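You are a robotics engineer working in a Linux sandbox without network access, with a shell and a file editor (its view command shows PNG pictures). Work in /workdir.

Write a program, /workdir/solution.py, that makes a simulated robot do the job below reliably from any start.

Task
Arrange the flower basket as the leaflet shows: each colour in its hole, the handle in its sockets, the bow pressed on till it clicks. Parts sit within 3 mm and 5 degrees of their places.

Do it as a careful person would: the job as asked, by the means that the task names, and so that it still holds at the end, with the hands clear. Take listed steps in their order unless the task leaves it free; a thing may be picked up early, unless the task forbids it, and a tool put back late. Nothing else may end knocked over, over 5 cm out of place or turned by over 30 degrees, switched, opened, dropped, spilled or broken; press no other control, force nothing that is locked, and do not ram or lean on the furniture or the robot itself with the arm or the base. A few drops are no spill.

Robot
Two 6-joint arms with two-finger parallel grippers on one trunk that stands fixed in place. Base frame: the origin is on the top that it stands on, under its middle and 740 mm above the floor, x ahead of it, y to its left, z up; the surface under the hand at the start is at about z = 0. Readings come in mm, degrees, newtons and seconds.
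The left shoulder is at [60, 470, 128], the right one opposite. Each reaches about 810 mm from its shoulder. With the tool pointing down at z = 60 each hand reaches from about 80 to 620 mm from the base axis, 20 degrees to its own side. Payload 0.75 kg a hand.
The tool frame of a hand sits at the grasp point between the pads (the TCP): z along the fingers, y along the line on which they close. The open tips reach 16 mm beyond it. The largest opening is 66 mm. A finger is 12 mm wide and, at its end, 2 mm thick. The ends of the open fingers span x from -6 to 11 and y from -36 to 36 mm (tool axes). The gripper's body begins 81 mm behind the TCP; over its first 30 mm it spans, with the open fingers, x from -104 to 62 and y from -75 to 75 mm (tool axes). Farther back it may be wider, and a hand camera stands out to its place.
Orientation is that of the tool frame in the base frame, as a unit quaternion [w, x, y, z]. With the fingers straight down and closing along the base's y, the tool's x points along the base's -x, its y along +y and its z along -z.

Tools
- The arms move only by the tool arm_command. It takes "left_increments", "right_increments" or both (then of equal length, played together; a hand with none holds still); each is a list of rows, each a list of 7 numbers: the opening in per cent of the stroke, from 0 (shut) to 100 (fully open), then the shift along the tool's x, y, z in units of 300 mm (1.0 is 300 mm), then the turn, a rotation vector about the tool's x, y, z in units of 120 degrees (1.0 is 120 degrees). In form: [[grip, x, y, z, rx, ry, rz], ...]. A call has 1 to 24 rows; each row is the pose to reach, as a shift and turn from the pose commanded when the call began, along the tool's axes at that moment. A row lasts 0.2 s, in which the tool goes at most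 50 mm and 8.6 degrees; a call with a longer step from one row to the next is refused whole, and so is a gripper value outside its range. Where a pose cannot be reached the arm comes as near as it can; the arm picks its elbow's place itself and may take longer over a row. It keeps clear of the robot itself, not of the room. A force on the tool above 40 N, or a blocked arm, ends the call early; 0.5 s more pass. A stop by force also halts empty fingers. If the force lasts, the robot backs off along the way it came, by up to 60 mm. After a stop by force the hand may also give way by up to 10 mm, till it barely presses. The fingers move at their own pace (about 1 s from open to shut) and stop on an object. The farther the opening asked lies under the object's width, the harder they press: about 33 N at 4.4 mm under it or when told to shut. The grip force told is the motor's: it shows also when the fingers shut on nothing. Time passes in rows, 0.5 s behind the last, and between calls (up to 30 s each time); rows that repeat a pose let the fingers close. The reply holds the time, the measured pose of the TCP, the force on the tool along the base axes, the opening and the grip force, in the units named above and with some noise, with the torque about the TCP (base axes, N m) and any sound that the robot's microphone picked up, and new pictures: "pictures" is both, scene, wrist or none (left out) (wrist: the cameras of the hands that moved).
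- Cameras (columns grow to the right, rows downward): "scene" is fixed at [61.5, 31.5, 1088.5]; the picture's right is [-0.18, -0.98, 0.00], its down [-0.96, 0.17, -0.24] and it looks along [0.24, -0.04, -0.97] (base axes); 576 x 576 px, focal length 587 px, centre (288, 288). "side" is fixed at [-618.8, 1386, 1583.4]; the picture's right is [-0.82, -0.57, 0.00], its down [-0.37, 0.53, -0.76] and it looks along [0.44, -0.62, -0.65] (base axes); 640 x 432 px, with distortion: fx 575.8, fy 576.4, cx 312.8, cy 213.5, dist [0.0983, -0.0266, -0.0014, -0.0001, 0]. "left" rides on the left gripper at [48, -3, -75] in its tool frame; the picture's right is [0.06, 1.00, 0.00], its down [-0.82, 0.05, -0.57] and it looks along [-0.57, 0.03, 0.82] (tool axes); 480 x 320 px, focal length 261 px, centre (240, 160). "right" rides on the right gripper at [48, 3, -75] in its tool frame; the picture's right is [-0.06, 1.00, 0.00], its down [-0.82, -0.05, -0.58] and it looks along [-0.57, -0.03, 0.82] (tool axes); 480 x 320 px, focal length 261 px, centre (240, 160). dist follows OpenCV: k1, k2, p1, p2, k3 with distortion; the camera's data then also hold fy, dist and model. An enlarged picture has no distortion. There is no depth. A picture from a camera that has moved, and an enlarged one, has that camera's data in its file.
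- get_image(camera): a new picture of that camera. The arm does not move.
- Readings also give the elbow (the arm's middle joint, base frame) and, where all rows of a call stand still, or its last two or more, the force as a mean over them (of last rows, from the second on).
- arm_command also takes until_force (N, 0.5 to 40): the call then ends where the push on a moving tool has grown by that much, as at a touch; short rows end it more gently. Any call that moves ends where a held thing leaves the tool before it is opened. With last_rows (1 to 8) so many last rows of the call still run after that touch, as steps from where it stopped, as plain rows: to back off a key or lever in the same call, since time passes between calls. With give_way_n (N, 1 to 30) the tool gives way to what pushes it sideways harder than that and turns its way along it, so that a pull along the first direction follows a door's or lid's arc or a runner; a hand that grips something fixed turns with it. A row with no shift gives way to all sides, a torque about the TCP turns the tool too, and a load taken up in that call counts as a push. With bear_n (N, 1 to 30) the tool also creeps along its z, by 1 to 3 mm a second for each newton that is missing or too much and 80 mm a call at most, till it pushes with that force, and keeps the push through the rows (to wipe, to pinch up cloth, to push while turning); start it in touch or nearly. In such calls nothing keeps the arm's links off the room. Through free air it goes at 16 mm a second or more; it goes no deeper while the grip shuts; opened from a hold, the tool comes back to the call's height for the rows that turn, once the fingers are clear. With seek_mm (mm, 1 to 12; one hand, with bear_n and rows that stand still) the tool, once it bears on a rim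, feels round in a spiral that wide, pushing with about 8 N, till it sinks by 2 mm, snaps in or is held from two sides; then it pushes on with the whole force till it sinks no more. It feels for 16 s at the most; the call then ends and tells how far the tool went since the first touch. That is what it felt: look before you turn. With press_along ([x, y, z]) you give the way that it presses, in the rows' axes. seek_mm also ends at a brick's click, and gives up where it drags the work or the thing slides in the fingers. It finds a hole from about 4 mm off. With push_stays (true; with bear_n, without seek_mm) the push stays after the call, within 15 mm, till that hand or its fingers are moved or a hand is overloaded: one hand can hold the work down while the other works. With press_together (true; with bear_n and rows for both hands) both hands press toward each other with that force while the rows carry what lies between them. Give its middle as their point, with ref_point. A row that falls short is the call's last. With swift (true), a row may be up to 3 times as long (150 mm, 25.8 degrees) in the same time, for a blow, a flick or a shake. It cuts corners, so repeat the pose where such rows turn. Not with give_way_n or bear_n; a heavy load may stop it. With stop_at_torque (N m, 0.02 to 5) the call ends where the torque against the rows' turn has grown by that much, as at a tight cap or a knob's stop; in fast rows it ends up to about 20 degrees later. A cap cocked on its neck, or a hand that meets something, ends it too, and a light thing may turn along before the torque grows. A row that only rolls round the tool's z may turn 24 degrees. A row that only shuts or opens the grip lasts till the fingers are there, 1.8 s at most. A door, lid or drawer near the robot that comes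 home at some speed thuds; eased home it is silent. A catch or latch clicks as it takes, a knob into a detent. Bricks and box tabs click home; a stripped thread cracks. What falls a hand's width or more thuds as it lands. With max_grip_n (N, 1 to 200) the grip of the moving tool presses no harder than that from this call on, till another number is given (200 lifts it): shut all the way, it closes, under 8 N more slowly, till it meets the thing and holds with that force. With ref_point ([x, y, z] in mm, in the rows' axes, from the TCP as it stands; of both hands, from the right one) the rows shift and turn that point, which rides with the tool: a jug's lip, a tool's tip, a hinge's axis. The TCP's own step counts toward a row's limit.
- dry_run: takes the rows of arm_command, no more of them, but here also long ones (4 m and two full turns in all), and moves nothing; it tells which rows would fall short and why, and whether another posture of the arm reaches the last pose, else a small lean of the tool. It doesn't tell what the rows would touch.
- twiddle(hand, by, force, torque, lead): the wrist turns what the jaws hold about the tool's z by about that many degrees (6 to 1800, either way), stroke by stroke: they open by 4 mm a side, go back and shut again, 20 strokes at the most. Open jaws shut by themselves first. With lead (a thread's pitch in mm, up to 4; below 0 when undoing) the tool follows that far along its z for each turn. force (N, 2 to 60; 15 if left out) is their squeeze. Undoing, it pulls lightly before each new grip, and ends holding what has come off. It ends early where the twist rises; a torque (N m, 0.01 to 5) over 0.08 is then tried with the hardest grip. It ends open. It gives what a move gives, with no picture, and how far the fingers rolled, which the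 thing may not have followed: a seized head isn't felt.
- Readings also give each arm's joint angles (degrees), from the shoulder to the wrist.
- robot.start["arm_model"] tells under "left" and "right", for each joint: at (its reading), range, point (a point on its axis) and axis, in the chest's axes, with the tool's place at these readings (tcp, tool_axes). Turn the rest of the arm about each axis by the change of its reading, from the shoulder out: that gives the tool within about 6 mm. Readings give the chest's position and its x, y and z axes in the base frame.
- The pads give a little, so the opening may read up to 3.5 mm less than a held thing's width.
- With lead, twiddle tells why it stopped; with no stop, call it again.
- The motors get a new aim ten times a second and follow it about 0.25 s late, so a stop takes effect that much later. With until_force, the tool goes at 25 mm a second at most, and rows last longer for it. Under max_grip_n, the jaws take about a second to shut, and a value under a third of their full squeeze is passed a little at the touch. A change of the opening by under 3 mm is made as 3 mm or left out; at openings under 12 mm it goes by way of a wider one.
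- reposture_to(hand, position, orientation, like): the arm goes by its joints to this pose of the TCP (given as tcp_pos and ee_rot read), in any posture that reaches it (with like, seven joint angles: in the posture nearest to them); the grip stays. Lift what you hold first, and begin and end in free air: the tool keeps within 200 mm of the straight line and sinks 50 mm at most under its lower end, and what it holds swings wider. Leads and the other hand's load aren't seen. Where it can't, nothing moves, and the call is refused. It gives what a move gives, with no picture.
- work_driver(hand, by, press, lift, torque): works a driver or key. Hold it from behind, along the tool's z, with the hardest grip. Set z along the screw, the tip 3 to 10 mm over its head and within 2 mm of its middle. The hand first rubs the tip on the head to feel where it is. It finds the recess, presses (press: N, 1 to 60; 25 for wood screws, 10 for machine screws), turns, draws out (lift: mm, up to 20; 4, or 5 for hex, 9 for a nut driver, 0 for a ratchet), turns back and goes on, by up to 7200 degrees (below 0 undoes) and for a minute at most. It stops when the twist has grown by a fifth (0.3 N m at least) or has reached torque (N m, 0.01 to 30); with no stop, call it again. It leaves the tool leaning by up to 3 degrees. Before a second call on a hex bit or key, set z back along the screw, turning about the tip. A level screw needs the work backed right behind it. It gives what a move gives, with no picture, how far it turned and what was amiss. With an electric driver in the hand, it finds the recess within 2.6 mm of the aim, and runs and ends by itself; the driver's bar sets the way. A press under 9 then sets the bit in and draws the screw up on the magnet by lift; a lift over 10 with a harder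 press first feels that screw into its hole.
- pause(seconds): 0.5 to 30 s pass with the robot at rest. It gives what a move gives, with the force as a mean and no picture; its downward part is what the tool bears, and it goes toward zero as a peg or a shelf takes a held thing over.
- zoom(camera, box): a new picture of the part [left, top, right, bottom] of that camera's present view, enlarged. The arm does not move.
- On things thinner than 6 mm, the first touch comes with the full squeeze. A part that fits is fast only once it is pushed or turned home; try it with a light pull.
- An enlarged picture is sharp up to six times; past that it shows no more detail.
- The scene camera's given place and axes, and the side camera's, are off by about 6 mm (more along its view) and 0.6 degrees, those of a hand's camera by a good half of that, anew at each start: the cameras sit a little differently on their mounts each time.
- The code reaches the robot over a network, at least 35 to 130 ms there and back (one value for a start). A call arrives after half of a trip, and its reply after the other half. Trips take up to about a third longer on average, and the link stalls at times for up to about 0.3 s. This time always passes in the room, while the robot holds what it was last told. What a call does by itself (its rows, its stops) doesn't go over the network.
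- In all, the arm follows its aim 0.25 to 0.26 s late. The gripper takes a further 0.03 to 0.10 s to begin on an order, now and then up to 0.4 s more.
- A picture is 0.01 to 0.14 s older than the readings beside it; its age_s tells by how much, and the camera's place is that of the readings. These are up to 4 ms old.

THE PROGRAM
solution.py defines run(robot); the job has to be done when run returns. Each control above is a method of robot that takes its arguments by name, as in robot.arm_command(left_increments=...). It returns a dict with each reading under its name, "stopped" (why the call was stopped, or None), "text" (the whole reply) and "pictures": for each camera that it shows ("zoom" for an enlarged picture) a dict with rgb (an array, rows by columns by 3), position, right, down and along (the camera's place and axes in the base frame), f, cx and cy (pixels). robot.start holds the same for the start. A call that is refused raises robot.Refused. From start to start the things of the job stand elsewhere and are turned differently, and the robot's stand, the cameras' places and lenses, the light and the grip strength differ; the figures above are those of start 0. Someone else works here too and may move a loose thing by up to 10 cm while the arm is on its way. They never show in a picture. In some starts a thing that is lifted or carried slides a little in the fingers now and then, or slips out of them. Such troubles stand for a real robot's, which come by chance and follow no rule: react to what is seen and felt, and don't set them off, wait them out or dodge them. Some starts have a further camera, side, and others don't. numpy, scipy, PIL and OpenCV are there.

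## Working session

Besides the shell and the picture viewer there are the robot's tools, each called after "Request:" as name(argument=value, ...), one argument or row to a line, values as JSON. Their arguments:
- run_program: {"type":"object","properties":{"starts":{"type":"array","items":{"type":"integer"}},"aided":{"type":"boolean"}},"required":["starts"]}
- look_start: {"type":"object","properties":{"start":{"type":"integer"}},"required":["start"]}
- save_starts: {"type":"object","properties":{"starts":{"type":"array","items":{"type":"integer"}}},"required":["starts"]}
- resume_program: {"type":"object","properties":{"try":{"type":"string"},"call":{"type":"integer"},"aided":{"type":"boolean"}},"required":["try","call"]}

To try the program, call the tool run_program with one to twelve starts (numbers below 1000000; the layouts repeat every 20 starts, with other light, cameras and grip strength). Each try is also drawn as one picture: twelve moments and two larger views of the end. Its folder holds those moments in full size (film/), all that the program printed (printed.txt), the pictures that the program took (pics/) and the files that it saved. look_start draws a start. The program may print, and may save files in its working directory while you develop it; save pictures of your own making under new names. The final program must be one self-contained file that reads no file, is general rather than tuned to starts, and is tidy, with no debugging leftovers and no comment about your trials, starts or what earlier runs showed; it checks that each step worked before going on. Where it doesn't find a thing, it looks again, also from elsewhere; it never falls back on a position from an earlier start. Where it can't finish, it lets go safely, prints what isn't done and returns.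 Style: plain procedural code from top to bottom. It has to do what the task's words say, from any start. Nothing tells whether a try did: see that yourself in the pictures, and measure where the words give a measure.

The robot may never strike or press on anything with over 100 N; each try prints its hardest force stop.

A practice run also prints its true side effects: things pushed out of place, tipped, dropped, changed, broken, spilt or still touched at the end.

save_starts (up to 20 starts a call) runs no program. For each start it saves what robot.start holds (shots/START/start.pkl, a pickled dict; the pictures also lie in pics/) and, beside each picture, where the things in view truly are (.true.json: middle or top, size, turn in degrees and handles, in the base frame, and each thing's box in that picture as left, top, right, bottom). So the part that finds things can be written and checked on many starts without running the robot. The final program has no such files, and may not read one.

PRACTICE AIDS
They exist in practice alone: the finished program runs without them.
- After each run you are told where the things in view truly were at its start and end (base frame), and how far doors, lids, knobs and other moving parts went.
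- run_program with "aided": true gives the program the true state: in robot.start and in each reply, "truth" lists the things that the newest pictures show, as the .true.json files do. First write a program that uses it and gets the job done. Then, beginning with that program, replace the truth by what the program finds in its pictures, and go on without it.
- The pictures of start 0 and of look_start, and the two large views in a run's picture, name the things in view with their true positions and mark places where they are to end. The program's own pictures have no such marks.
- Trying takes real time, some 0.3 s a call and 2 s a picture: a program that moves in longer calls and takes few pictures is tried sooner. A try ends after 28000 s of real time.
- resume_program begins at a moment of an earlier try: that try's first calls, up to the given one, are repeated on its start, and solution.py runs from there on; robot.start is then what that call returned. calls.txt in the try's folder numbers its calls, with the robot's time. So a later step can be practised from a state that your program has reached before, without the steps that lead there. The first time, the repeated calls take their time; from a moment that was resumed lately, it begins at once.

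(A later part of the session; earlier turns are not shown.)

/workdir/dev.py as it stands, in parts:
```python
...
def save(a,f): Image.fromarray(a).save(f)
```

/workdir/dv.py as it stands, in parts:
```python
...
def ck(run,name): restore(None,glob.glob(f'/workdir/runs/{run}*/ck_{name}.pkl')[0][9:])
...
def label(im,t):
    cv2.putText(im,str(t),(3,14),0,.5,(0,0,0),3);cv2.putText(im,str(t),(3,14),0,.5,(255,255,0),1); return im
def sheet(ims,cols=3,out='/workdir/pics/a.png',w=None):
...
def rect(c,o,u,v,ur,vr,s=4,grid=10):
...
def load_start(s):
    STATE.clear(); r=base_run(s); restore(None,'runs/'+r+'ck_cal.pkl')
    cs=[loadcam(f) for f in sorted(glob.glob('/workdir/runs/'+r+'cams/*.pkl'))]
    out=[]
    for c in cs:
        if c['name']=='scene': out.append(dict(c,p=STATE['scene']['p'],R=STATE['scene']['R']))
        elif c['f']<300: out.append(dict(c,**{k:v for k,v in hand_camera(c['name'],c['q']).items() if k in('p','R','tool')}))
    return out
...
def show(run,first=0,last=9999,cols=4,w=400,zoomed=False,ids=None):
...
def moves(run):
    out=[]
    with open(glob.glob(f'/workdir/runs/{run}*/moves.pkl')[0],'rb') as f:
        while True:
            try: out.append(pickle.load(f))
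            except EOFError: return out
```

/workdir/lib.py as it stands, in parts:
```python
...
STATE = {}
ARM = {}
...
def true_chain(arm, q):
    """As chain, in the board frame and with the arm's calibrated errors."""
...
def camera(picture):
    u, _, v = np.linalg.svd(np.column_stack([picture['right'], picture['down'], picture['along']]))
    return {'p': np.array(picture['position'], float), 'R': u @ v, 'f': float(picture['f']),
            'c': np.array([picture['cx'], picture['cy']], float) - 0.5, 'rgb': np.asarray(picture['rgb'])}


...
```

```bash
cd /workdir; cat dv.py; cat lg; cat ed.py
```

```text
from lib import *
import glob, json
from PIL import Image
def loadcam(f):
    c=pickle.load(open(f,'rb')); c['rgb']=np.ascontiguousarray(cv2.imdecode(c['rgb'],1)[...,::-1]); return c
def cam_of(run,n): return loadcam(glob.glob(f'/workdir/runs/{run}*/cams/%04d.pkl'%n)[0])
def cams(run): return [loadcam(f) for f in sorted(glob.glob(f'/workdir/runs/{run}*/cams/*.pkl'))]
def ck(run,name): restore(None,glob.glob(f'/workdir/runs/{run}*/ck_{name}.pkl')[0][9:])
def scaled(c,s):
    return dict(c,rgb=cv2.resize(c['rgb'],None,fx=s,fy=s,interpolation=cv2.INTER_CUBIC if s>1 else cv2.INTER_AREA),f=c['f']*s,c=(c['c']+.5)*s-.5)
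def dots(c,P,col=(255,0,0),r=2):
    for u in np.reshape(project(c,P),(-1,2)):
        if abs(u).max()<5000: cv2.circle(c['rgb'],(int(u[0]*16),int(u[1]*16)),int(r*16),col,-1,cv2.LINE_AA,4)
    return c
def poly(c,P,col=(255,0,0),closed=False):
    cv2.polylines(c['rgb'],[np.clip(project(c,P)*16,-1e6,1e6).astype(np.int32)],closed,col,1,cv2.LINE_AA,4); return c
def label(im,t):
    cv2.putText(im,str(t),(3,14),0,.5,(0,0,0),3);cv2.putText(im,str(t),(3,14),0,.5,(255,255,0),1); return im
def sheet(ims,cols=3,out='/workdir/pics/a.png',w=None):
    ims=[label(i['rgb'].copy(),'%s %s'%(i.get('id',''),i.get('tag',''))) if isinstance(i,dict) else i for i in ims]
    if w: ims=[cv2.resize(i,(w,int(i.shape[0]*w/i.shape[1])),interpolation=cv2.INTER_AREA) for i in ims]
    w=max(i.shape[1] for i in ims); rows=[]
    for k in range(0,len(ims),cols):
        h=max(i.shape[0] for i in ims[k:k+cols]); R=np.zeros((h,w*cols,3),np.uint8)
        for j,i in enumerate(ims[k:k+cols]): R[:i.shape[0],j*w:j*w+i.shape[1]]=i
        rows.append(R)
    Image.fromarray(np.vstack(rows)).save(out)
def rect(c,o,u,v,ur,vr,s=4,grid=10):
    U,V=np.meshgrid(np.arange(ur[0],ur[1],1/s),np.arange(vr[0],vr[1],1/s))
    P=o+U[...,None]*u+V[...,None]*v
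    uv=project(c,P).astype(np.float32)
    im=cv2.remap(c['rgb'],uv,None,cv2.INTER_CUBIC)
    if grid:
        ov=im.copy()
        for a in range(int(np.ceil(ur[0]/grid))*grid,int(ur[1]),grid):
            x=int(round((a-ur[0])*s)); cv2.line(ov,(x,0),(x,im.shape[0]),(255,0,0) if a==0 else (0,200,255),1)
            if a%(2*grid)==0: cv2.putText(im,str(a),(x+1,10),0,.35,(255,0,255),1); cv2.putText(ov,str(a),(x+1,10),0,.35,(255,0,255),1)
        for a in range(int(np.ceil(vr[0]/grid))*grid,int(vr[1]),grid):
            y=int(round((a-vr[0])*s)); cv2.line(ov,(0,y),(im.shape[1],y),(255,0,0) if a==0 else (0,200,255),1)
            if a%(2*grid)==0: cv2.putText(im,str(a),(0,y-1),0,.35,(255,0,255),1); cv2.putText(ov,str(a),(0,y-1),0,.35,(255,0,255),1)
        im=cv2.addWeighted(im,.6,ov,.4,0)
    return im
def base_run(s): return '012_start%d/'%s if s in (1,4,5,10,17) else ('010' if s<10 else '011')+'_start%d/'%s
def load_start(s):
    STATE.clear(); r=base_run(s); restore(None,'runs/'+r+'ck_cal.pkl')
    cs=[loadcam(f) for f in sorted(glob.glob('/workdir/runs/'+r+'cams/*.pkl'))]
    out=[]
    for c in cs:
        if c['name']=='scene': out.append(dict(c,p=STATE['scene']['p'],R=STATE['scene']['R']))
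        elif c['f']<300: out.append(dict(c,**{k:v for k,v in hand_camera(c['name'],c['q']).items() if k in('p','R','tool')}))
    return out
def truth_of(s):
    T={}
    for f in glob.glob(f'/workdir/shots/{s}/pics/*.true.json'):
        for t in json.load(open(f))['things']: T[t['name']]=t
    o=np.array(T['grey parts board']['centre'])*[1,1,0]
    out={}
    for n,t in T.items():
        k=n.split()[0] if 'bunch' in n else n.split()[-1]
        out[k]=dict(c=np.array(t['centre'])-o,yaw=t['yaw'],tilt=t['tilt'],L=t['size'][2])
        if 'bunch' in n:
            a=np.radians(t['yaw']-90); b=np.radians(t['tilt']); up=np.array([np.sin(b)*np.cos(a),np.sin(b)*np.sin(a),np.cos(b)])
            if (s,k) in ((1,'red'),(7,'pink'),(14,'pink')): up[:2]*=-1
            if (s,k)==(15,'pink'): up=unit([.6,.02,-.8])
            if (s,k)==(15,'yellow'): up=unit([.52,-.1,-.85])
            out[k].update(up=up,head=out[k]['c']+up*(t['size'][2]/2-12.5))
    return out
def load_scene(s):
    cs=load_start(s)
    for c in cs: c['arms']={a:park_joints(a) for a in ARMS}
    THING.clear()
    if 'neutral' in STATE and 'grey' not in STATE: return cs
    STATE['neutral']={'scene':tints(STATE['grey'])+[.08,.02]}
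    for a in ARMS:
        B=[]
        for c in cs:
            if c['name']==a:
                uv,w=grid_points(c,0); B.append(sample(cv2.medianBlur(c['rgb'],9),uv[sample(finger_mask(c),uv)==0]) if len(uv) else np.zeros((0,3)))
        STATE['neutral'][a]=np.median(tints(np.vstack(B)),0)+[.08,.02]
    THING.clear()
    return cs
def draw(c,name,p,R,col=(255,0,255),r=1):
    for colour,_,pts in SHAPE[name]['outline']:
        P,N,ok=silhouette(pts,(c['p']-p)@R); dots(c,p+P[ok]@R.T,col,r)
    return c
def crop(c,p,half,size=200):
    uv=project(c,p); h=half*c['f']/norm(c['p']-p); s=size/2/h
    M=np.array([[s,0,size/2-s*uv[0]],[0,s,size/2-s*uv[1]]])
    return dict(c,rgb=cv2.warpAffine(c['rgb'],M,(size,size),flags=cv2.INTER_CUBIC),f=c['f']*s,c=(c['c']-uv)*s+size/2,images={})
def set_truth(s):
    T=truth_of(s); THING.clear()
    for a in ARMS: ARM[a]['q']=park_joints(a); ARM[a]['width']=66
    for n in HOLES: THING[n]={'p':T[n]['head'],'R':tool_axes(T[n]['up'],[.1,.9,0])}
    Rz=lambda t:about(2,t['yaw']-90.)
    THING['block']={'p':T['block']['c']+18*Z,'R':Rz(T['block'])}
    THING['bow']={'p':T['bow']['c']-(8-2*(T['bow']['tilt']>5))*Z,'R':Rz(T['bow'])}
    THING['basket']={'p':LINER_Z*Z,'R':np.eye(3)}
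    THING['handle']={'p':STAND+LEG*Z,'R':np.eye(3)}
    l=T.get('leaflet'); THING['leaflet']={'p':(l['c']-[95,0,0])*[1,1,0],'R':about(2,l['yaw']+90.)} if l else {'p':np.array([175.,0,0]),'R':np.eye(3)}
    for n in THING: THING[n].update(fitted=n=='basket',views=[])
    return T
ORDER=['block',*HOLES,'handle','bow']
def show(run,first=0,last=9999,cols=4,w=400,zoomed=False,ids=None):
    ims=[]
    for f in sorted(glob.glob(f'/workdir/runs/{run}*/cams/*.pkl')):
        n=int(f[-8:-4])
        if (n in ids) if ids else first<=n<=last:
            c=loadcam(f)
            if zoomed and c['f']<300: continue
            g=f.replace('/cams/','/fits/')
            if os.path.exists(g):
                for name,p,R,cp in pickle.load(open(g,'rb')): draw(dict(c,p=cp),name,p,R,r=1.0)
            ims.append(c)
    sheet(ims,cols,w=w)
def moves(run):
    out=[]
    with open(glob.glob(f'/workdir/runs/{run}*/moves.pkl')[0],'rb') as f:
        while True:
            try: out.append(pickle.load(f))
            except EOFError: return out
#!/bin/bash
# lg RUN [pattern]
cat runs/$1*/log.txt | grep -v 'survey\|text: taken' | grep -E "${2:-.}" | cut -c1-${3:-230}
def sub(path, old, new, count=1):
    path='/workdir/src/'+[f for f in __import__("os").listdir('/workdir/src') if f.startswith(path)][0]
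    s=open(path).read()
    assert old in s, (path, old[:60])
    open(path,'w').write(s.replace(old,new,count))
def between(path, a, b, new):
    path='/workdir/src/'+[f for f in __import__("os").listdir('/workdir/src') if f.startswith(path)][0]
    s=open(path).read(); i=s.index(a); j=s.index(b,i) if b else len(s)
    open(path,'w').write(s[:i]+new+s[j:])
```

```bash
cd /workdir && ls runs | tail -8; ./lg 020_start2 . 260 | tail -40; ls runs/020_start2*/ runs/020_start2*/film
```

```text
017_start7
018_start7
019_start13
019_start2
019_start8
020_start2
020_start5
020_start8
[170 207s] seated block [-0.49  0.27 -0.18] [-0.23 -0.21 -0.13]
[170 207s] travel left 16 1
[171 213s] travel right 16 2
[179 222s] CHECKPOINT handle real 248s
[180 222s] travel right 16 1
[181 227s] STOPPED stopped in row 13 (right hand): the arm was blocked (upper arm on something outside); the commanded pose is now the measured one
[181 227s] text: the right upper arm leant on something, up to 52 N | hardest press of base, trunk or arm so far: 43 N | stops so far: 1 | stopped in row 13 (right hand): the arm was blocked (upper arm on something outside); the commanded pose is now the measu
[181 227s] TROUBLE the right arm was stopped on its way
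[182 228s] text: hardest press of base, trunk or arm so far: 43 N | stops so far: 1
[182 228s] travel right 16 1
[183 231s] text: the right upper arm leant on something, up to 5 N | hardest press of base, trunk or arm so far: 43 N | stops so far: 1
[189 231s] CHECKPOINT handle real 258s
[190 231s] travel right 16 1
[191 236s] STOPPED stopped in row 13 (right hand): the arm was blocked (upper arm on something outside); the commanded pose is now the measured one
[191 236s] text: the right upper arm leant on something, up to 126 N | hardest press of base, trunk or arm so far: 125 N | stops so far: 2 | stopped in row 13 (right hand): the arm was blocked (upper arm on something outside); the commanded pose is now the mea
[191 236s] TROUBLE the right arm was stopped on its way
[192 236s] text: the right upper arm leant on something, up to 11 N | hardest press of base, trunk or arm so far: 125 N | stops so far: 2
[192 236s] travel right 16 1
[193 240s] text: hardest press of base, trunk or arm so far: 125 N | stops so far: 2
[199 240s] CHECKPOINT handle real 267s
[200 240s] travel right 16 1
[201 245s] STOPPED stopped in row 13 (right hand): the arm was blocked (upper arm on something outside); the commanded pose is now the measured one
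[201 245s] text: the right upper arm leant on something, up to 51 N | hardest press of base, trunk or arm so far: 125 N | stops so far: 3 | stopped in row 13 (right hand): the arm was blocked (upper arm on something outside); the commanded pose is now the meas
[201 245s] TROUBLE the right arm was stopped on its way
[202 246s] text: hardest press of base, trunk or arm so far: 125 N | stops so far: 3
[202 246s] travel right 16 1
[203 249s] text: hardest press of base, trunk or arm so far: 125 N | stops so far: 3
[209 249s] CHECKPOINT handle real 276s
[210 249s] travel right 16 1
[211 254s] STOPPED stopped in row 13 (right hand): the arm was blocked (upper arm on something outside); the commanded pose is now the measured one
[211 254s] text: the right upper arm leant on something, up to 54 N | hardest press of base, trunk or arm so far: 125 N | stops so far: 4 | stopped in row 13 (right hand): the arm was blocked (upper arm on something outside); the commanded pose is now the meas
[211 254s] TROUBLE the right arm was stopped on its way
[212 254s] text: hardest press of base, trunk or arm so far: 125 N | stops so far: 4
[212 254s] travel right 16 1
[213 258s] text: hardest press of base, trunk or arm so far: 125 N | stops so far: 4
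[219 258s] CHECKPOINT handle real 286s
[220 258s] travel right 16 1
[221 263s] STOPPED stopped in row 13 (right hand): the arm was blocked (upper arm on something outside); the commanded pose is now the measured one
[221 263s] text: the right upper arm leant on something, up to 62 N | hardest press of base, trunk or arm so far: 125 N | stops so far: 5 | stopped in row 13 (right hand): the arm was blocked (upper arm on something outside); the commanded pose is now the meas
[221 263s] TROUBLE the right arm was stopped on its way
runs/020_start2/:
calls.txt
cams
ck_block.pkl
ck_block_in.pkl
ck_block_over.pkl
ck_handle.pkl
film
film.png
fits
log.txt
moves.pkl
pics
printed.txt
solution.py

runs/020_start2/film:
00_0s.png
01_17s.png
02_32s.png
03_50s.png
04_69s.png
05_80s.png
06_126s.png
07_141s.png
08_170s.png
09_207s.png
10_231s.png
11_263s.png
```

```bash
cd /workdir && cat lib.py > /dev/null; cat > t26.py <<'E'
from dv import *
ck('020_start2','handle')
for m in moves('020_start2'):
    if 179<=m['n']<=184:
        print(m['n'],m['arm'],'q0',m['q0'],'q',m['q'],'force',m['force'])
        print(m['aims'][[0,len(m['aims'])//2,min(12,len(m['aims'])-1),-1]])
        p,R,P,A=true_chain(m['arm'],m['q'])
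        print(P[[0,2,3]],p)
print(STATE['pole'],STATE['scene']['p'],ARM['right']['base'])
E
python3 t26.py; cp runs/020_start2/film/11_263s.png pics/a.png
```

```text
181 right q0 [-12.09 -23.8  103.91   0.08  85.1    0.09] q [ 58.95 -46.13 113.69 -12.86  84.4   85.93] force [ 0.3 -0.2 -2. ]
[[ -7.59 -25.9  104.23  -0.91  84.78   5.32]
 [ 48.8  -43.14 111.72 -11.18  84.18  71.94]
 [ 77.   -51.81 115.48 -16.3   83.89 105.25]
 [ 95.68 -57.59 117.97 -19.68  83.7  127.32]]
[[-234.34 -473.2   129.02]
 [-322.71 -623.85  380.1 ]
 [-181.61 -384.43  493.1 ]] [ -91.63 -333.18  322.3 ]
183 right q0 [ 58.93 -46.09 113.66 -12.69  84.29  85.71] q [-11.96 -24.21 104.34   0.23  85.01   0.1 ] force [-2.1  1.6 -2. ]
[[ 54.49 -44.59 112.18 -11.86  84.16  80.5 ]
 [ 12.97 -31.81 106.51  -4.37  84.58  30.32]
 [-12.29 -24.03 103.07   0.19  84.83  -0.2 ]
 [-12.29 -24.03 103.07   0.19  84.83  -0.2 ]]
[[-234.34 -473.2   129.02]
 [-302.21 -458.02  426.86]
 [ -12.34 -516.16  477.82]] [  35.48 -533.88  284.69]
[-292.    8.    0.] [  53.49 -152.12 1088.71] (array([-232., -462.,  128.]), array([[ 1.,  0.,  0.],
       [-0.,  1.,  0.],
       [ 0.,  0.,  1.]]))
```

View /workdir/runs/020_start2/film/11_263s.png

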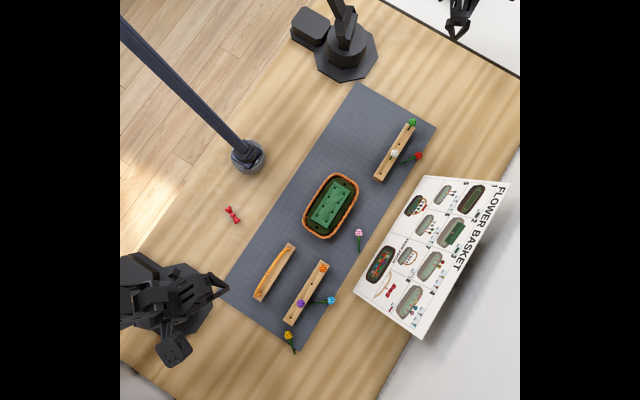

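```bash
cd /workdir && ls shots/2/pics shots/*/pics/*side.png; cat runs/020_start2/printed.txt | tail -20
```

```text
shots/0/pics/000_side.png
shots/1/pics/000_side.png
shots/10/pics/000_side.png
shots/11/pics/000_side.png
shots/12/pics/000_side.png
shots/13/pics/000_side.png
shots/14/pics/000_side.png
shots/15/pics/000_side.png
shots/16/pics/000_side.png
shots/17/pics/000_side.png
shots/18/pics/000_side.png
shots/19/pics/000_side.png
shots/2/pics/000_side.png
shots/3/pics/000_side.png
shots/4/pics/000_side.png
shots/5/pics/000_side.png
shots/6/pics/000_side.png
shots/7/pics/000_side.png
shots/8/pics/000_side.png
shots/9/pics/000_side.png

shots/2/pics:
000_left.json
000_left.png
000_left.true.json
000_right.json
000_right.png
000_right.true.json
000_scene.json
000_scene.png
000_scene.true.json
000_side.json
000_side.png
000_side.true.json
Giving up: the right arm was stopped on its way
Not done: ['handle', 'bow']
```

View /workdir/runs/020_start2/film.png

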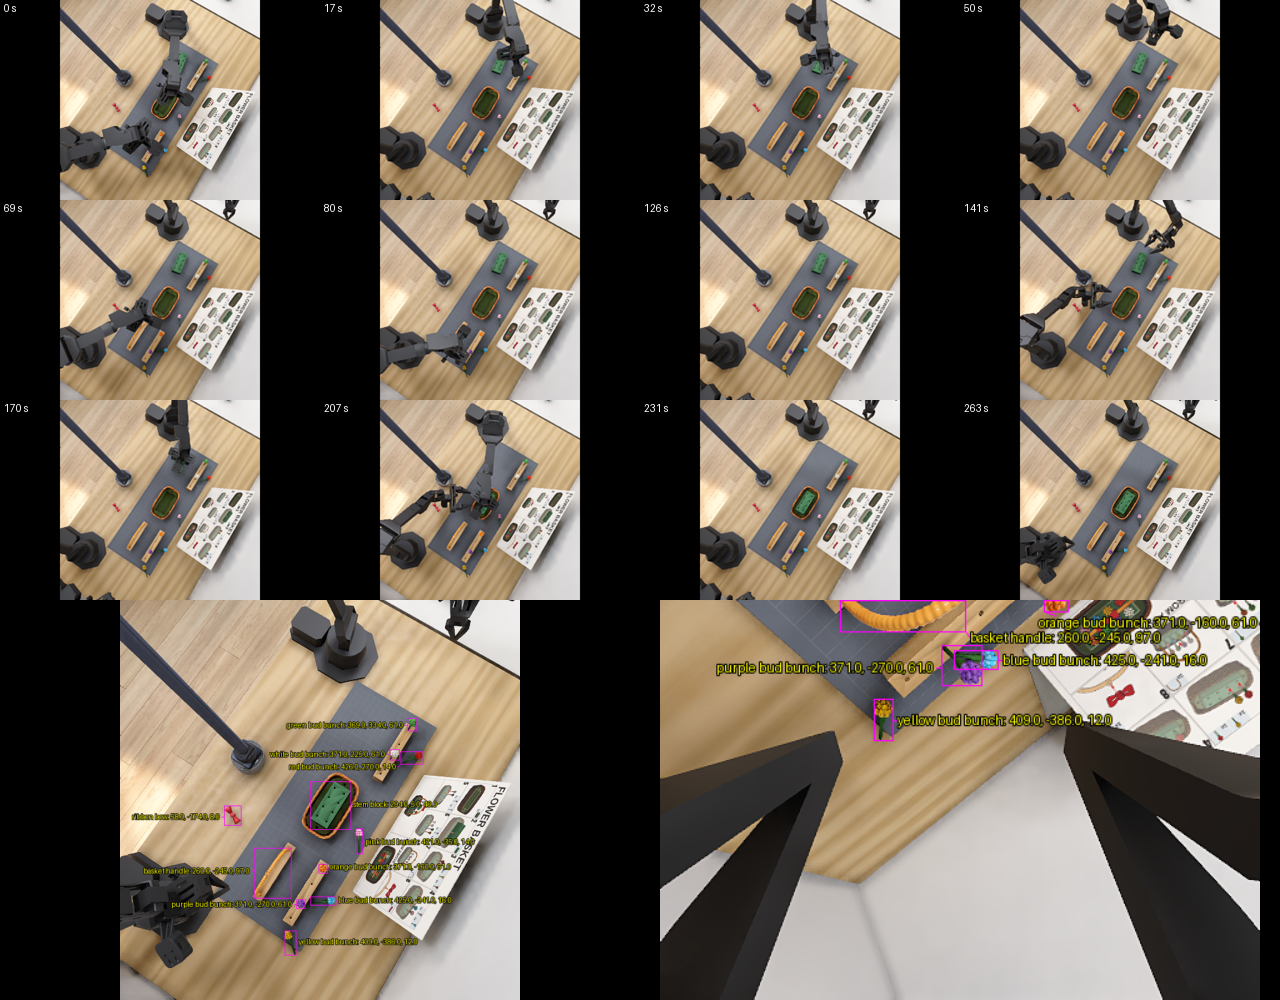

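```bash
cd /workdir && python3 -c "
from PIL import Image
ims=[Image.open(f'shots/{s}/pics/000_side.png').resize((400,270)) for s in range(12)]
S=Image.new('RGB',(1600,810))
for i,im in enumerate(ims): S.paste(im,(400*(i%4),270*(i//4)))
S.save('pics/a.png')"
```

```text
(no output)
```

View /workdir/pics/a.png

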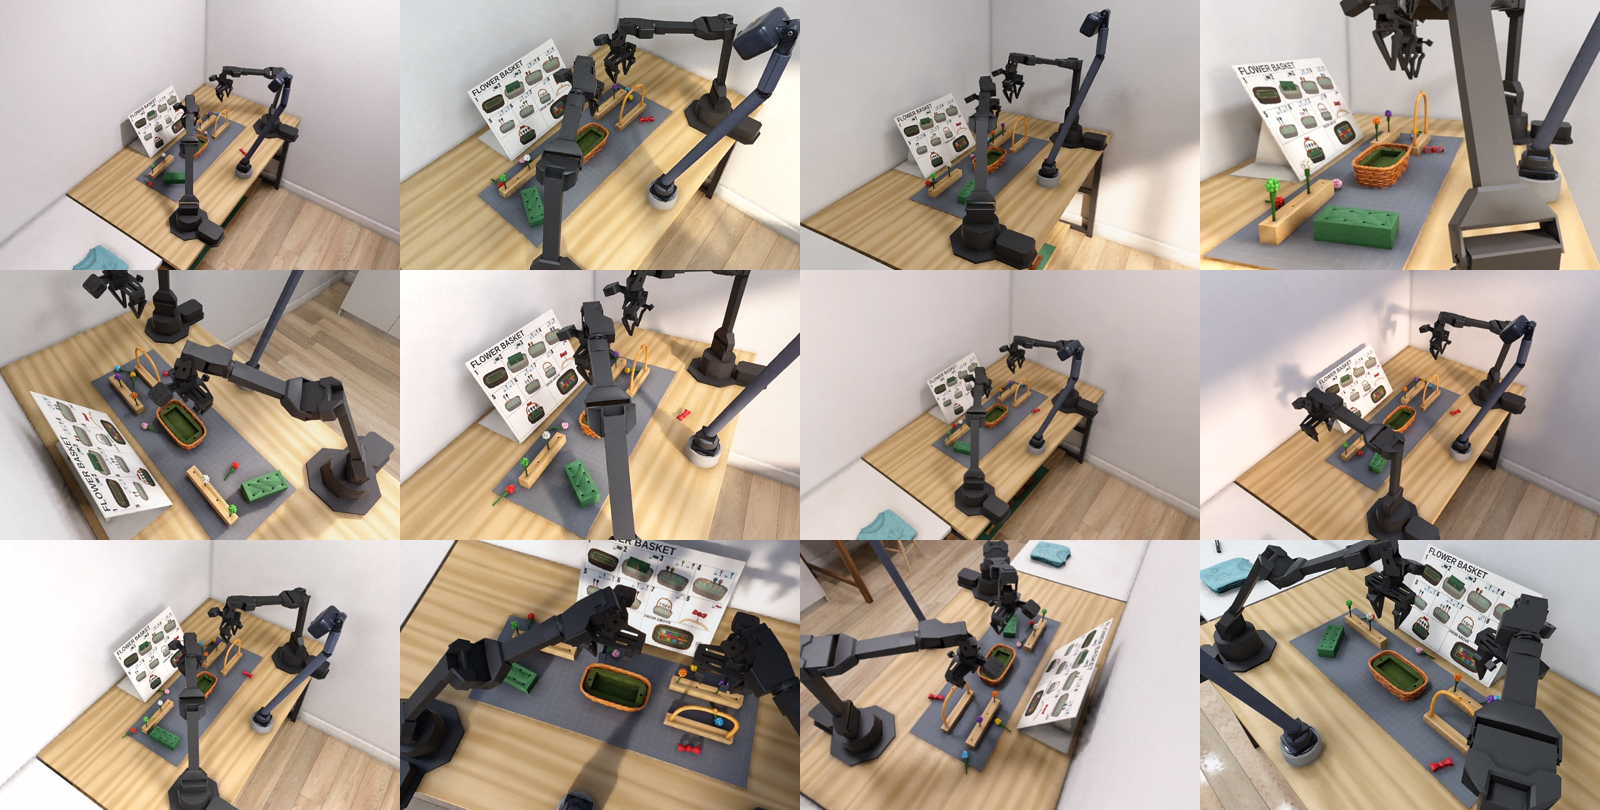

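```bash
cd /workdir && cat > t27.py <<'E'
from dv import *
ims=[]
for s in (2,0,7,5,9,14):
    cs=load_start(s)
    import pickle as pk
    st=pk.load(open(f'shots/{s}/start.pkl','rb'))
    c=camera(st['pictures']['scene']); c.update(p=STATE['scene']['p'],R=STATE['scene']['R'])
    im=rect(c,np.zeros(3),-Y,-X,(-800,800),(-600,500),s=0.33,grid=100)
    ims.append(label(im,'%d %s'%(s,STATE['pole'])))
sheet(ims,3)
E
python3 t27.py
```

```text
(no output)
```

View /workdir/pics/a.png

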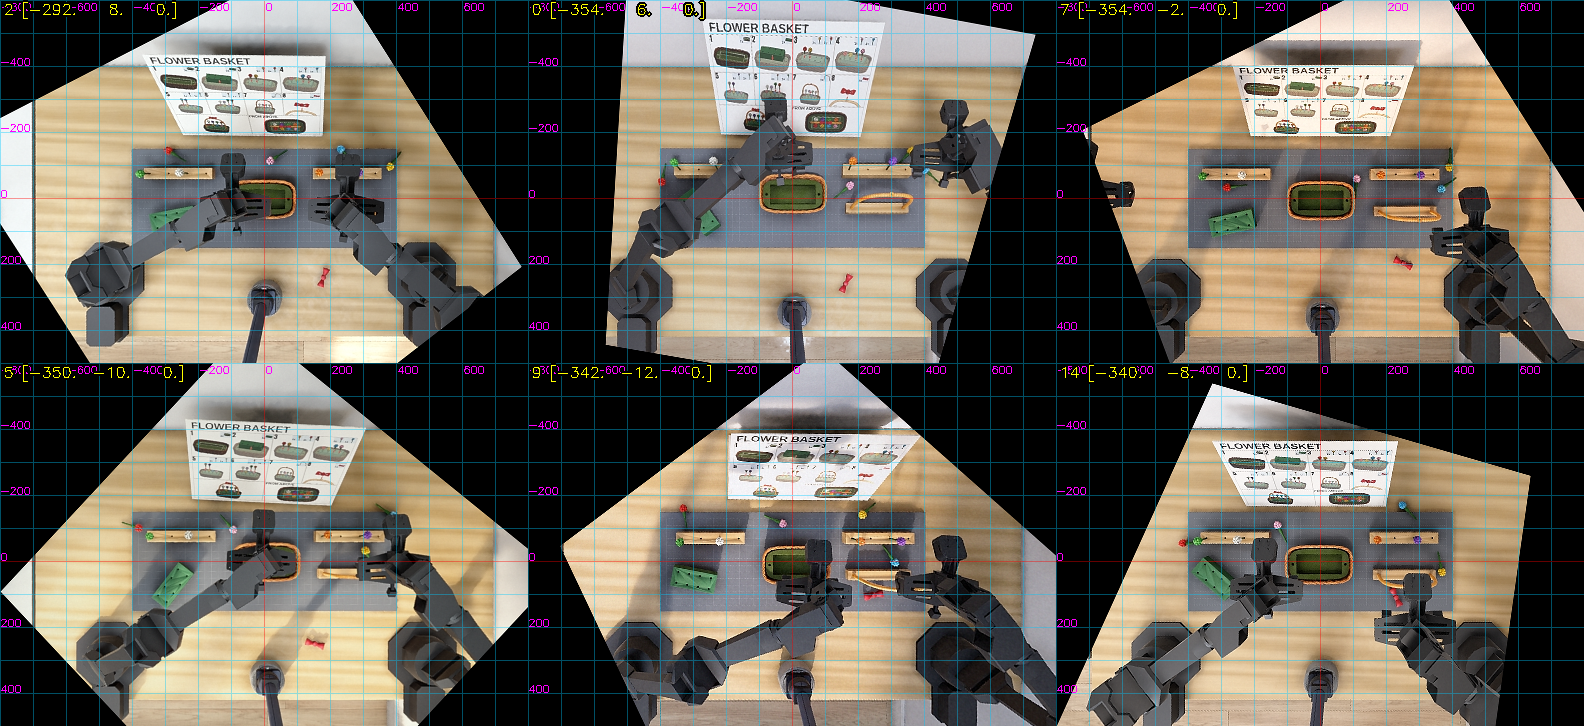

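```bash
cd /workdir && ./lg 020_start8 . 250 | awk '/CHECKPOINT handle real/{f=1} f' | grep -v 'hardest press' | head -90
```

```text
[185 218s] CHECKPOINT handle real 258s
[186 218s] travel right 16 1
[189 222s] refit handle score 0.63 shares [0.87 0.89] p [ -35.14 -249.59  167.56] z [0.   0.01 1.  ] moved [ 0.6   0.89 -1.76] 1.3
[189 222s] plan handle -3.43 right [3. 0. 9.] [-0.34 -0.   -0.94] True
[190 224s] travel right 16 1
[194 231s] refit handle score 0.64 shares [0.63 0.85 0.89] p [ -35.1  -248.89  167.73] z [0.01 0.02 1.  ] moved [0.05 0.71 0.17] 0.22
[205 242s] home_in 3 [-0.3  -0.27  0.24] [-0.87 -0.31 -0.12]
[206 243s] width 10.5
[209 247s] load handle score 0.51 shares [0.74] in hand [ 4.46 -0.74 10.89] change [ 1.29 -0.35  0.74] [-2.54  7.85  3.72]
[209 247s] bring handle -2.02
[209 247s] travel right 16 2
[212 253s] travel left 16 2
[215 262s] CHECKPOINT handle_over real 310s
[221 262s] anchor basket [0.81 0.86 0.   0.   0.67 0.72] [0.25 0.1  0.  ] [-0.   -0.    0.04]
[221 262s] shifts [-0.1 -0.   0. ] [ 0.  -0.1  0. ] [0. 0. 0.] [0. 0. 0.] [-0.3  0.6 -0.2] [-0.2 -0.6 -0.2] [0.6  0.38 0.6  0.6  0.6  0.51]
[221 262s] load handle score 0.56 shares [0.89 0.92 0.44 0.36 0.98 0.  ] in hand [ 4.01 -0.3  10.97] change [-0.45  0.45  0.08] [ 3.35 -4.53 -4.27]
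[221 262s] miss [13.58 25.78 37.34  5.25 24.57 54.47]
[234 274s] home_in 3 [-3.16  5.14  7.12 -4.66  5.11  8.74] [0.62 0.05 0.57]
[240 274s] anchor basket [0.7  0.4  0.   0.   0.43 0.81] [-0.02 -0.08 -0.  ] [-0.   -0.   -0.03]
[240 274s] shifts [-0.2 -0.   0. ] [0. 0. 0.] [0. 0. 0.] [0. 0. 0.] [0. 0. 0.] [ 0.3 -0.1  0.2] [0.6 0.6 0.6 0.6 0.6 0.5]
[240 274s] load handle score 0.46 shares [1.   0.86 0.27 0.28 0.64 0.  ] in hand [ 5.39 -0.25 11.36] change [1.38 0.05 0.39] [ 6.41 -3.59 -4.89]
[240 274s] miss [20.96 14.79 26.04 13.45 14.23 36.67]
[248 279s] anchor basket [0.67 0.52 0.   0.   0.51 0.86] [-0.04  0.01 -0.  ] [-0. -0.  0.]
[248 279s] shifts [-0.2 -0.   0. ] [0. 0. 0.] [0. 0. 0.] [0. 0. 0.] [0. 0. 0.] [ 0.3 -0.1  0.2] [0.6 0.6 0.6 0.6 0.6 0.5]
[248 279s] load handle score 0.35 shares [0.58 0.73 0.47 0.58 0.19 0.04] in hand [ 3.44 -1.14 11.25] change [-1.94 -0.89 -0.11] [ 2.25 -0.82 -0.52]
[248 279s] miss [ 5.97  1.11 27.66  6.98  1.11 28.03]
[251 284s] home_in 1 [ 0.21  0.12 -1.11  0.13  0.12 -0.88] [ 0.09 -0.68  0.02]
[257 284s] anchor basket [0.67 0.66 0.08 0.08 0.25 0.75] [ 0.04  0.02 -0.  ] [-0.   -0.   -0.04]
[257 284s] shifts [-0.2 -0.   0. ] [-0.2 -0.1  0. ] [0. 0. 0.] [0. 0. 0.] [0. 0. 0.] [ 0.4 -0.1  0.2] [0.6  0.52 0.6  0.6  0.6  0.54]
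[257 284s] load handle score 0.36 shares [0.5  0.79 0.63 0.56 0.22 0.32] in hand [ 2.09 -1.38 10.88] change [-1.35 -0.24 -0.37] [-0.19  0.35  0.54]
[257 284s] miss [-0.87  0.13 22.64 -0.03  0.12 21.81]
[263 290s] home_in 0 [-0.71 -0.73 -0.36 -0.54 -0.72 -1.35] [-0.38  0.28 -0.06]
[269 290s] anchor basket [0.67 0.64 0.   0.   0.02 0.67] [ 0.12 -0.04 -0.  ] [-0.   -0.   -0.06]
[269 290s] shifts [-0.2 -0.   0. ] [-0.1 -0.1  0. ] [0. 0. 0.] [0. 0. 0.] [0. 0. 0.] [0. 0. 0.] [0.6  0.55 0.6  0.6  0.6  0.6 ]
[269 290s] load handle score 0.35 shares [0.33 0.83 0.34 0.58 0.27 0.57] in hand [ 0.85 -1.41 10.79] change [-1.24 -0.03 -0.09] [-0.18  0.96  0.28]
[269 290s] miss [-1.44 -2.2  12.93 -1.35 -2.24  9.37]
[269 290s] CHECKPOINT handle_in real 376s
[273 295s] home_in 0 [ 0.46  0.21  1.03  0.32  0.2  -0.76] [-0.69  1.18  0.05]
[273 295s] down [ 0.46  0.21  0.03  0.33  0.2  -1.76] [5.6 6.5 2.4] 
[275 297s] press [ 0.68 -0.04 -2.7   0.27 -0.05 -4.63] [5.3 6.5 2.8] 7.7 
[276 297s] press [ 0.39  0.04 -7.85  0.08  0.03 -9.77] [5.6 7.4 2.7] 7.7 
[282 297s] anchor basket [0.17 0.76 0.   0.   0.04 0.2 ] [ 0.11  0.08 -0.  ] [-0.   -0.   -0.12]
[282 297s] shifts [0. 0. 0.] [-0.1 -0.1  0. ] [0. 0. 0.] [0. 0. 0.] [0. 0. 0.] [0. 0. 0.] [0.6 0.6 0.6 0.6 0.6 0.6]
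[282 297s] load handle score 0.34 shares [0.17 1.   0.33 0.59 0.74 0.33] in hand [ 2.21 -1.32  9.73] change [ 1.36  0.09 -1.06] [-0.38 -0.42  0.64]
[282 297s] miss [-1.85 -0.7  -7.68 -1.02 -0.7  -8.72]
[292 305s] refit handle score 0.37 shares [0.12 1.   0.67 0.92 0.83 0.42] p [ -0.12   1.2  178.47] z [0.01 0.   1.  ] moved [-4.98  1.18  2.82] 1.45
[292 305s] seated handle [-1.29  1.5  -5.32] [-0.58  0.47 -1.44]
[292 305s] TROUBLE the handle does not sit in its place
[292 305s] travel left 16 2
[294 316s] travel right 16 1
[301 321s] missing basket (np.float64(0.16491268447368426), np.float64(0.5452722517930131))
[301 321s] travel left 16 1
[303 325s] travel left 16 1
[305 327s] travel left 16 1
[307 330s] travel left 16 1
[309 333s] travel left 16 1
[311 338s] travel left 16 1
[313 340s] travel left 16 1
[315 344s] travel left 16 1
[317 348s] travel left 16 1
[319 351s] travel left 16 1
[321 354s] travel left 16 1
[322 356s] travel right 16 1
[324 359s] travel right 16 1
[326 362s] travel right 16 1
[328 364s] travel right 16 1
[330 367s] travel right 16 1
[332 372s] travel right 16 1
[334 374s] travel right 16 1
[336 378s] travel right 16 1
[338 382s] travel right 16 1
[340 385s] travel right 16 1
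[342 388s] travel right 16 1
[343 390s] find basket 0.27 [-3.33  0.05 44.42] [-0.  0.  1.]
[343 390s] missing block (np.float64(0.14264007034554543), np.float64(0.897585884741235))
[343 390s] find block 0.32 [-2.46 -4.54 40.85] [-0.02  0.03  1.  ]
[343 390s] CHECKPOINT block real 490s
[344 390s] travel right 16 1
[347 408s] refit basket score 0.34 shares [0.45 0.42] p [ 0.14 -0.42 44.3 ] z [0.   0.01 1.  ] moved [ 3.48 -0.47 -0.12] 0.36
[349 408s] refit block score 0.57 shares [0.97] p [-2.12 -4.63 42.67] z [0.   0.04 1.  ] moved [ 0.34 -0.09  1.82] 1.34
[349 408s] TROUBLE the hands cannot get at the block
[349 408s] travel right 16 1
[356 413s] CHECKPOINT block real 511s
[357 413s] travel right 16 2
[361 423s] refit basket score 0.31 shares [0.34 0.45] p [ 1.09  0.24 44.35] z [0.   0.01 1.  ] moved [0.95 0.66 0.04] 0.22
[361 423s] TROUBLE the basket is not where it was
[361 423s] travel right 16 2
[369 432s] missing basket False
[369 432s] travel left 16 1
[371 436s] travel left 16 1
```

```bash
cd /workdir && ./lg 020_start5 . 250 | awk '/CHECKPOINT handle real/{f=1} f' | grep -v 'hardest press' | head -70
```

```text
[212 223s] CHECKPOINT handle real 270s
[213 223s] travel right 16 1
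[216 228s] refit handle score 0.64 shares [0.94 0.75] p [ -35.78 -252.15  167.22] z [-0.    0.01  1.  ] moved [-0.51 -1.42 -1.58] 1.47
[216 228s] plan handle -3.52 right [3. 0. 9.] [-0.34 -0.   -0.94] True
[217 230s] travel right 16 1
[221 236s] refit handle score 0.64 shares [0.69 0.85 0.85] p [ -35.35 -250.28  166.78] z [-0.    0.02  1.  ] moved [ 0.43  1.87 -0.45] 0.86
[229 244s] home_in 0 [-0.33  0.2   1.55] [-0.64 -0.07  0.07]
[230 246s] width 10.4
[233 250s] load handle score 0.5 shares [0.77] in hand [2.26 0.13 9.35] change [-1.15  0.46 -0.35] [-1.25  1.44  0.58]
[233 250s] bring handle -1.65
[233 250s] travel right 16 2
[236 256s] travel left 16 2
[239 264s] CHECKPOINT handle_over real 311s
[245 264s] anchor basket [0.42 0.66 0.   0.   0.75 0.69] [0.16 0.09 0.  ] [ 0.   -0.   -0.16]
[245 264s] shifts [0. 0. 0.] [-0.4  0.4 -0. ] [0. 0. 0.] [0. 0. 0.] [0.2 0.4 0.2] [ 0.1 -0.5  0. ] [0.6  0.6  0.6  0.6  0.54 0.52]
[245 264s] load handle score 0.3 shares [0.   0.84 0.5  0.43 0.17 0.  ] in hand [2.29 0.44 6.2 ] change [ 0.03  0.32 -3.15] [ 2.15 -3.46 -1.16]
[245 264s] miss [ 6.45  7.6  29.39  4.33  7.35 37.82]
[252 272s] home_in 2 [-0.01 -0.22 -0.57 -0.12 -0.22  0.57] [ 0.43 -1.74  0.04]
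[258 272s] anchor basket [0.42 0.84 0.   0.   0.08 0.5 ] [ 0.14  0.04 -0.  ] [ 0.   -0.   -0.06]
[258 272s] shifts [0. 0. 0.] [-0.1  0.3 -0. ] [0. 0. 0.] [0. 0. 0.] [0. 0. 0.] [0. 0. 0.] [0.6 0.6 0.6 0.6 0.6 0.6]
[258 272s] load handle score 0.23 shares [0.   0.65 0.77 0.66 0.23 0.45] in hand [-0.52 -0.63  5.5 ] change [-2.82 -1.07 -0.71] [-3.54  1.91  3.22]
[258 272s] miss [-13.62  -2.85  26.18  -8.71  -2.99  22.19]
[266 276s] anchor basket [0.42 0.78 0.   0.   0.67 0.85] [ 0.01 -0.29 -0.  ] [-0.   -0.    0.01]
[266 276s] shifts [0. 0. 0.] [-0.3  0.4 -0. ] [0. 0. 0.] [0. 0. 0.] [0.1 0.6 0.1] [ 0.2 -0.3  0.1] [0.6  0.6  0.6  0.6  0.6  0.51]
[266 276s] load handle score 0.33 shares [0.   0.91 0.8  0.76 0.35 0.2 ] in hand [ 0.38 -0.12  9.15] change [0.9  0.5  3.66] [ 0.99  2.23 -1.26]
[266 276s] miss [ 3.62 -6.09 28.78  2.56 -6.23 22.38]
[270 281s] home_in 3 [ 0.28  3.24  0.85 -0.11  3.24  1.56] [0.27 0.11 0.15]
[276 281s] anchor basket [0.42 0.73 0.   0.   0.58 0.75] [ 0.04 -0.19  0.  ] [ 0.   -0.   -0.02]
[276 281s] shifts [0. 0. 0.] [-0.2  0.3 -0. ] [0. 0. 0.] [0. 0. 0.] [0.1 0.6 0.1] [ 0.2 -0.5  0. ] [0.6  0.6  0.6  0.6  0.57 0.52]
[276 281s] load handle score 0.29 shares [0.   0.93 0.78 0.73 0.33 0.  ] in hand [ 2.37  0.19 11.55] change [1.99 0.31 2.4 ] [ 0.03  4.54 -0.16]
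[276 281s] miss [  0.5   -9.79  26.8    0.13 -10.21  15.55]
[284 286s] anchor basket [0.42 0.62 0.   0.   0.67 0.77] [-0.05 -0.13 -0.  ] [ 0. -0.  0.]
[284 286s] shifts [0. 0. 0.] [-0.2  0.2 -0. ] [0. 0. 0.] [0. 0. 0.] [0.2 0.5 0.2] [ 0.3 -0.5  0.1] [0.6  0.6  0.6  0.6  0.57 0.51]
[284 286s] load handle score 0.33 shares [0.91 1.   0.48 0.48 0.48 0.  ] in hand [ 3.48  0.19 11.11] change [ 1.11  0.01 -0.45] [-2.36 11.32  0.81]
[284 286s] miss [ -6.34 -30.64  48.95  -7.15 -33.63  19.09]
[292 295s] home_in 3 [-0.53  1.    0.91 -0.69  1.   -0.25] [-0.44  1.41  0.05]
[298 295s] anchor basket [0.42 0.67 0.   0.   0.55 0.74] [-0.05 -0.06 -0.  ] [ 0.   -0.   -0.01]
[298 295s] shifts [0. 0. 0.] [-0.2  0.1  0. ] [0. 0. 0.] [0. 0. 0.] [0.2 0.4 0.2] [ 0.2 -0.5  0.1] [0.6  0.6  0.6  0.6  0.58 0.53]
[298 295s] load handle score 0.42 shares [0.94 0.97 0.56 0.5  0.41 0.  ] in hand [3.16 0.37 8.75] change [-0.32  0.18 -2.36] [-0.5  11.71  0.16]
[298 295s] miss [ -2.53 -30.3   44.34  -1.74 -33.68  12.56]
[306 300s] anchor basket [0.67 0.6  0.   0.   0.75 0.76] [-0.   -0.03 -0.  ] [ 0.   -0.    0.02]
[306 300s] shifts [-0.3  0.   0. ] [-0.3  0.1  0. ] [0. 0. 0.] [0. 0. 0.] [0.3 0.4 0.2] [ 0.2 -0.6  0.1] [0.6  0.6  0.6  0.6  0.56 0.52]
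[306 300s] load handle score 0.54 shares [0.99 0.88 0.53 0.53 0.22 0.  ] in hand [2.91 0.58 8.5 ] change [-0.26  0.2  -0.25] [ 4.13 -3.44 -3.36]
[306 300s] miss [13.16  9.54 28.65 14.5   9.25 37.95]
[314 308s] home_in 3 [0.38 1.62 0.31 1.19 1.61 0.92] [ 0.23 -1.26 -0.31]
[320 308s] anchor basket [0.58 0.74 0.   0.   0.48 0.41] [ 0.03 -0.19 -0.  ] [-0. -0.  0.]
[320 308s] shifts [0. 0. 0.] [-0.2 -0.   0. ] [0. 0. 0.] [0. 0. 0.] [0. 0. 0.] [0. 0. 0.] [0.6 0.6 0.6 0.6 0.6 0.6]
[320 308s] load handle score 0.52 shares [0.89 1.   0.61 0.61 0.16 0.61] in hand [3.36 0.49 8.36] change [ 0.46 -0.08 -0.14] [ 0.14 -0.42 -0.03]
[320 308s] miss [ 0.66  2.54 22.05  1.68  2.53 23.76]
[328 313s] anchor basket [0.5  0.76 0.   0.   0.75 0.6 ] [-0.03  0.07 -0.  ] [ 0.   -0.   -0.01]
[328 313s] shifts [0. 0. 0.] [-0.3  0.   0. ] [0. 0. 0.] [0. 0. 0.] [0.3 0.2 0.2] [0. 0. 0.] [0.6  0.6  0.6  0.6  0.59 0.6 ]
[328 313s] load handle score 0.52 shares [0.9  1.   0.62 0.58 0.17 0.62] in hand [2.91 0.36 7.89] change [-0.46 -0.13 -0.46] [-0.01 -0.2   0.  ]
[328 313s] miss [ 0.06  0.52 29.51 -0.18  0.52 29.76]
[334 320s] home_in 3 [-0.9  -0.35 -0.34 -0.69 -0.35 -0.46] [-0.04  0.28 -0.08]
[340 320s] anchor basket [0.5  0.79 0.   0.   0.33 0.51] [ 0.04  0.04 -0.  ] [ 0. -0.  0.]
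[340 320s] shifts [0. 0. 0.] [-0.2  0.1  0. ] [0. 0. 0.] [0. 0. 0.] [0. 0. 0.] [0. 0. 0.] [0.6 0.6 0.6 0.6 0.6 0.6]
[340 320s] load handle score 0.53 shares [0.9  0.92 0.61 0.65 0.31 0.75] in hand [3.24 0.44 8.11] change [0.34 0.07 0.22] [-0.33  0.23  0.54]
[340 320s] miss [-2.9  -1.12 22.1  -2.3  -1.13 21.35]
[348 325s] anchor basket [0.58 0.76 0.   0.   0.75 0.59] [-0.02  0.03 -0.  ] [ 0.   -0.   -0.02]
[348 325s] shifts [0. 0. 0.] [-0.2  0.1  0. ] [0. 0. 0.] [0. 0. 0.] [0.3 0.2 0.2] [ 0.3 -0.6  0.1] [0.6  0.6  0.6  0.6  0.55 0.6 ]
[348 325s] load handle score 0.53 shares [1.   0.97 0.57 0.54 0.62 0.51] in hand [3.68 0.71 8.34] change [0.44 0.27 0.23] [ 0.01 -0.32  0.12]
[348 325s] miss [ 0.36  0.94 28.17  1.99  0.92 29.44]
[352 330s] home_in 1 [-0.45 -0.05 -0.18 -0.72 -0.05  0.75] [ 0.35 -0.26  0.1 ]
[358 330s] anchor basket [0.5  0.77 0.   0.   0.55 0.44] [ 0.   -0.08 -0.  ] [ 0.   -0.    0.03]
[358 330s] shifts [0. 0. 0.] [-0.3  0.   0. ] [0. 0. 0.] [0. 0. 0.] [0. 0. 0.] [0. 0. 0.] [0.6 0.6 0.6 0.6 0.6 0.6]
[358 330s] load handle score 0.52 shares [1.   0.96 0.56 0.54 0.11 0.68] in hand [3.18 0.65 8.8 ] change [-0.5  -0.06  0.46] [ 0.37 -0.22 -0.86]
[358 330s] miss [ 2.38  1.36 22.09  1.26  1.34 23.62]
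[360 335s] TROUBLE the handle did not go in
[361 337s] CHECKPOINT handle real 445s
[361 337s] bring handle -1.49
```

```bash
cd /workdir && python3 -c "
from dv import *
show('020_start8',ids=[209,213,214,215,216,217,218,219,220,221,235,236,237,238,239,240],cols=4,w=380)"
```

```text
(no output)
```

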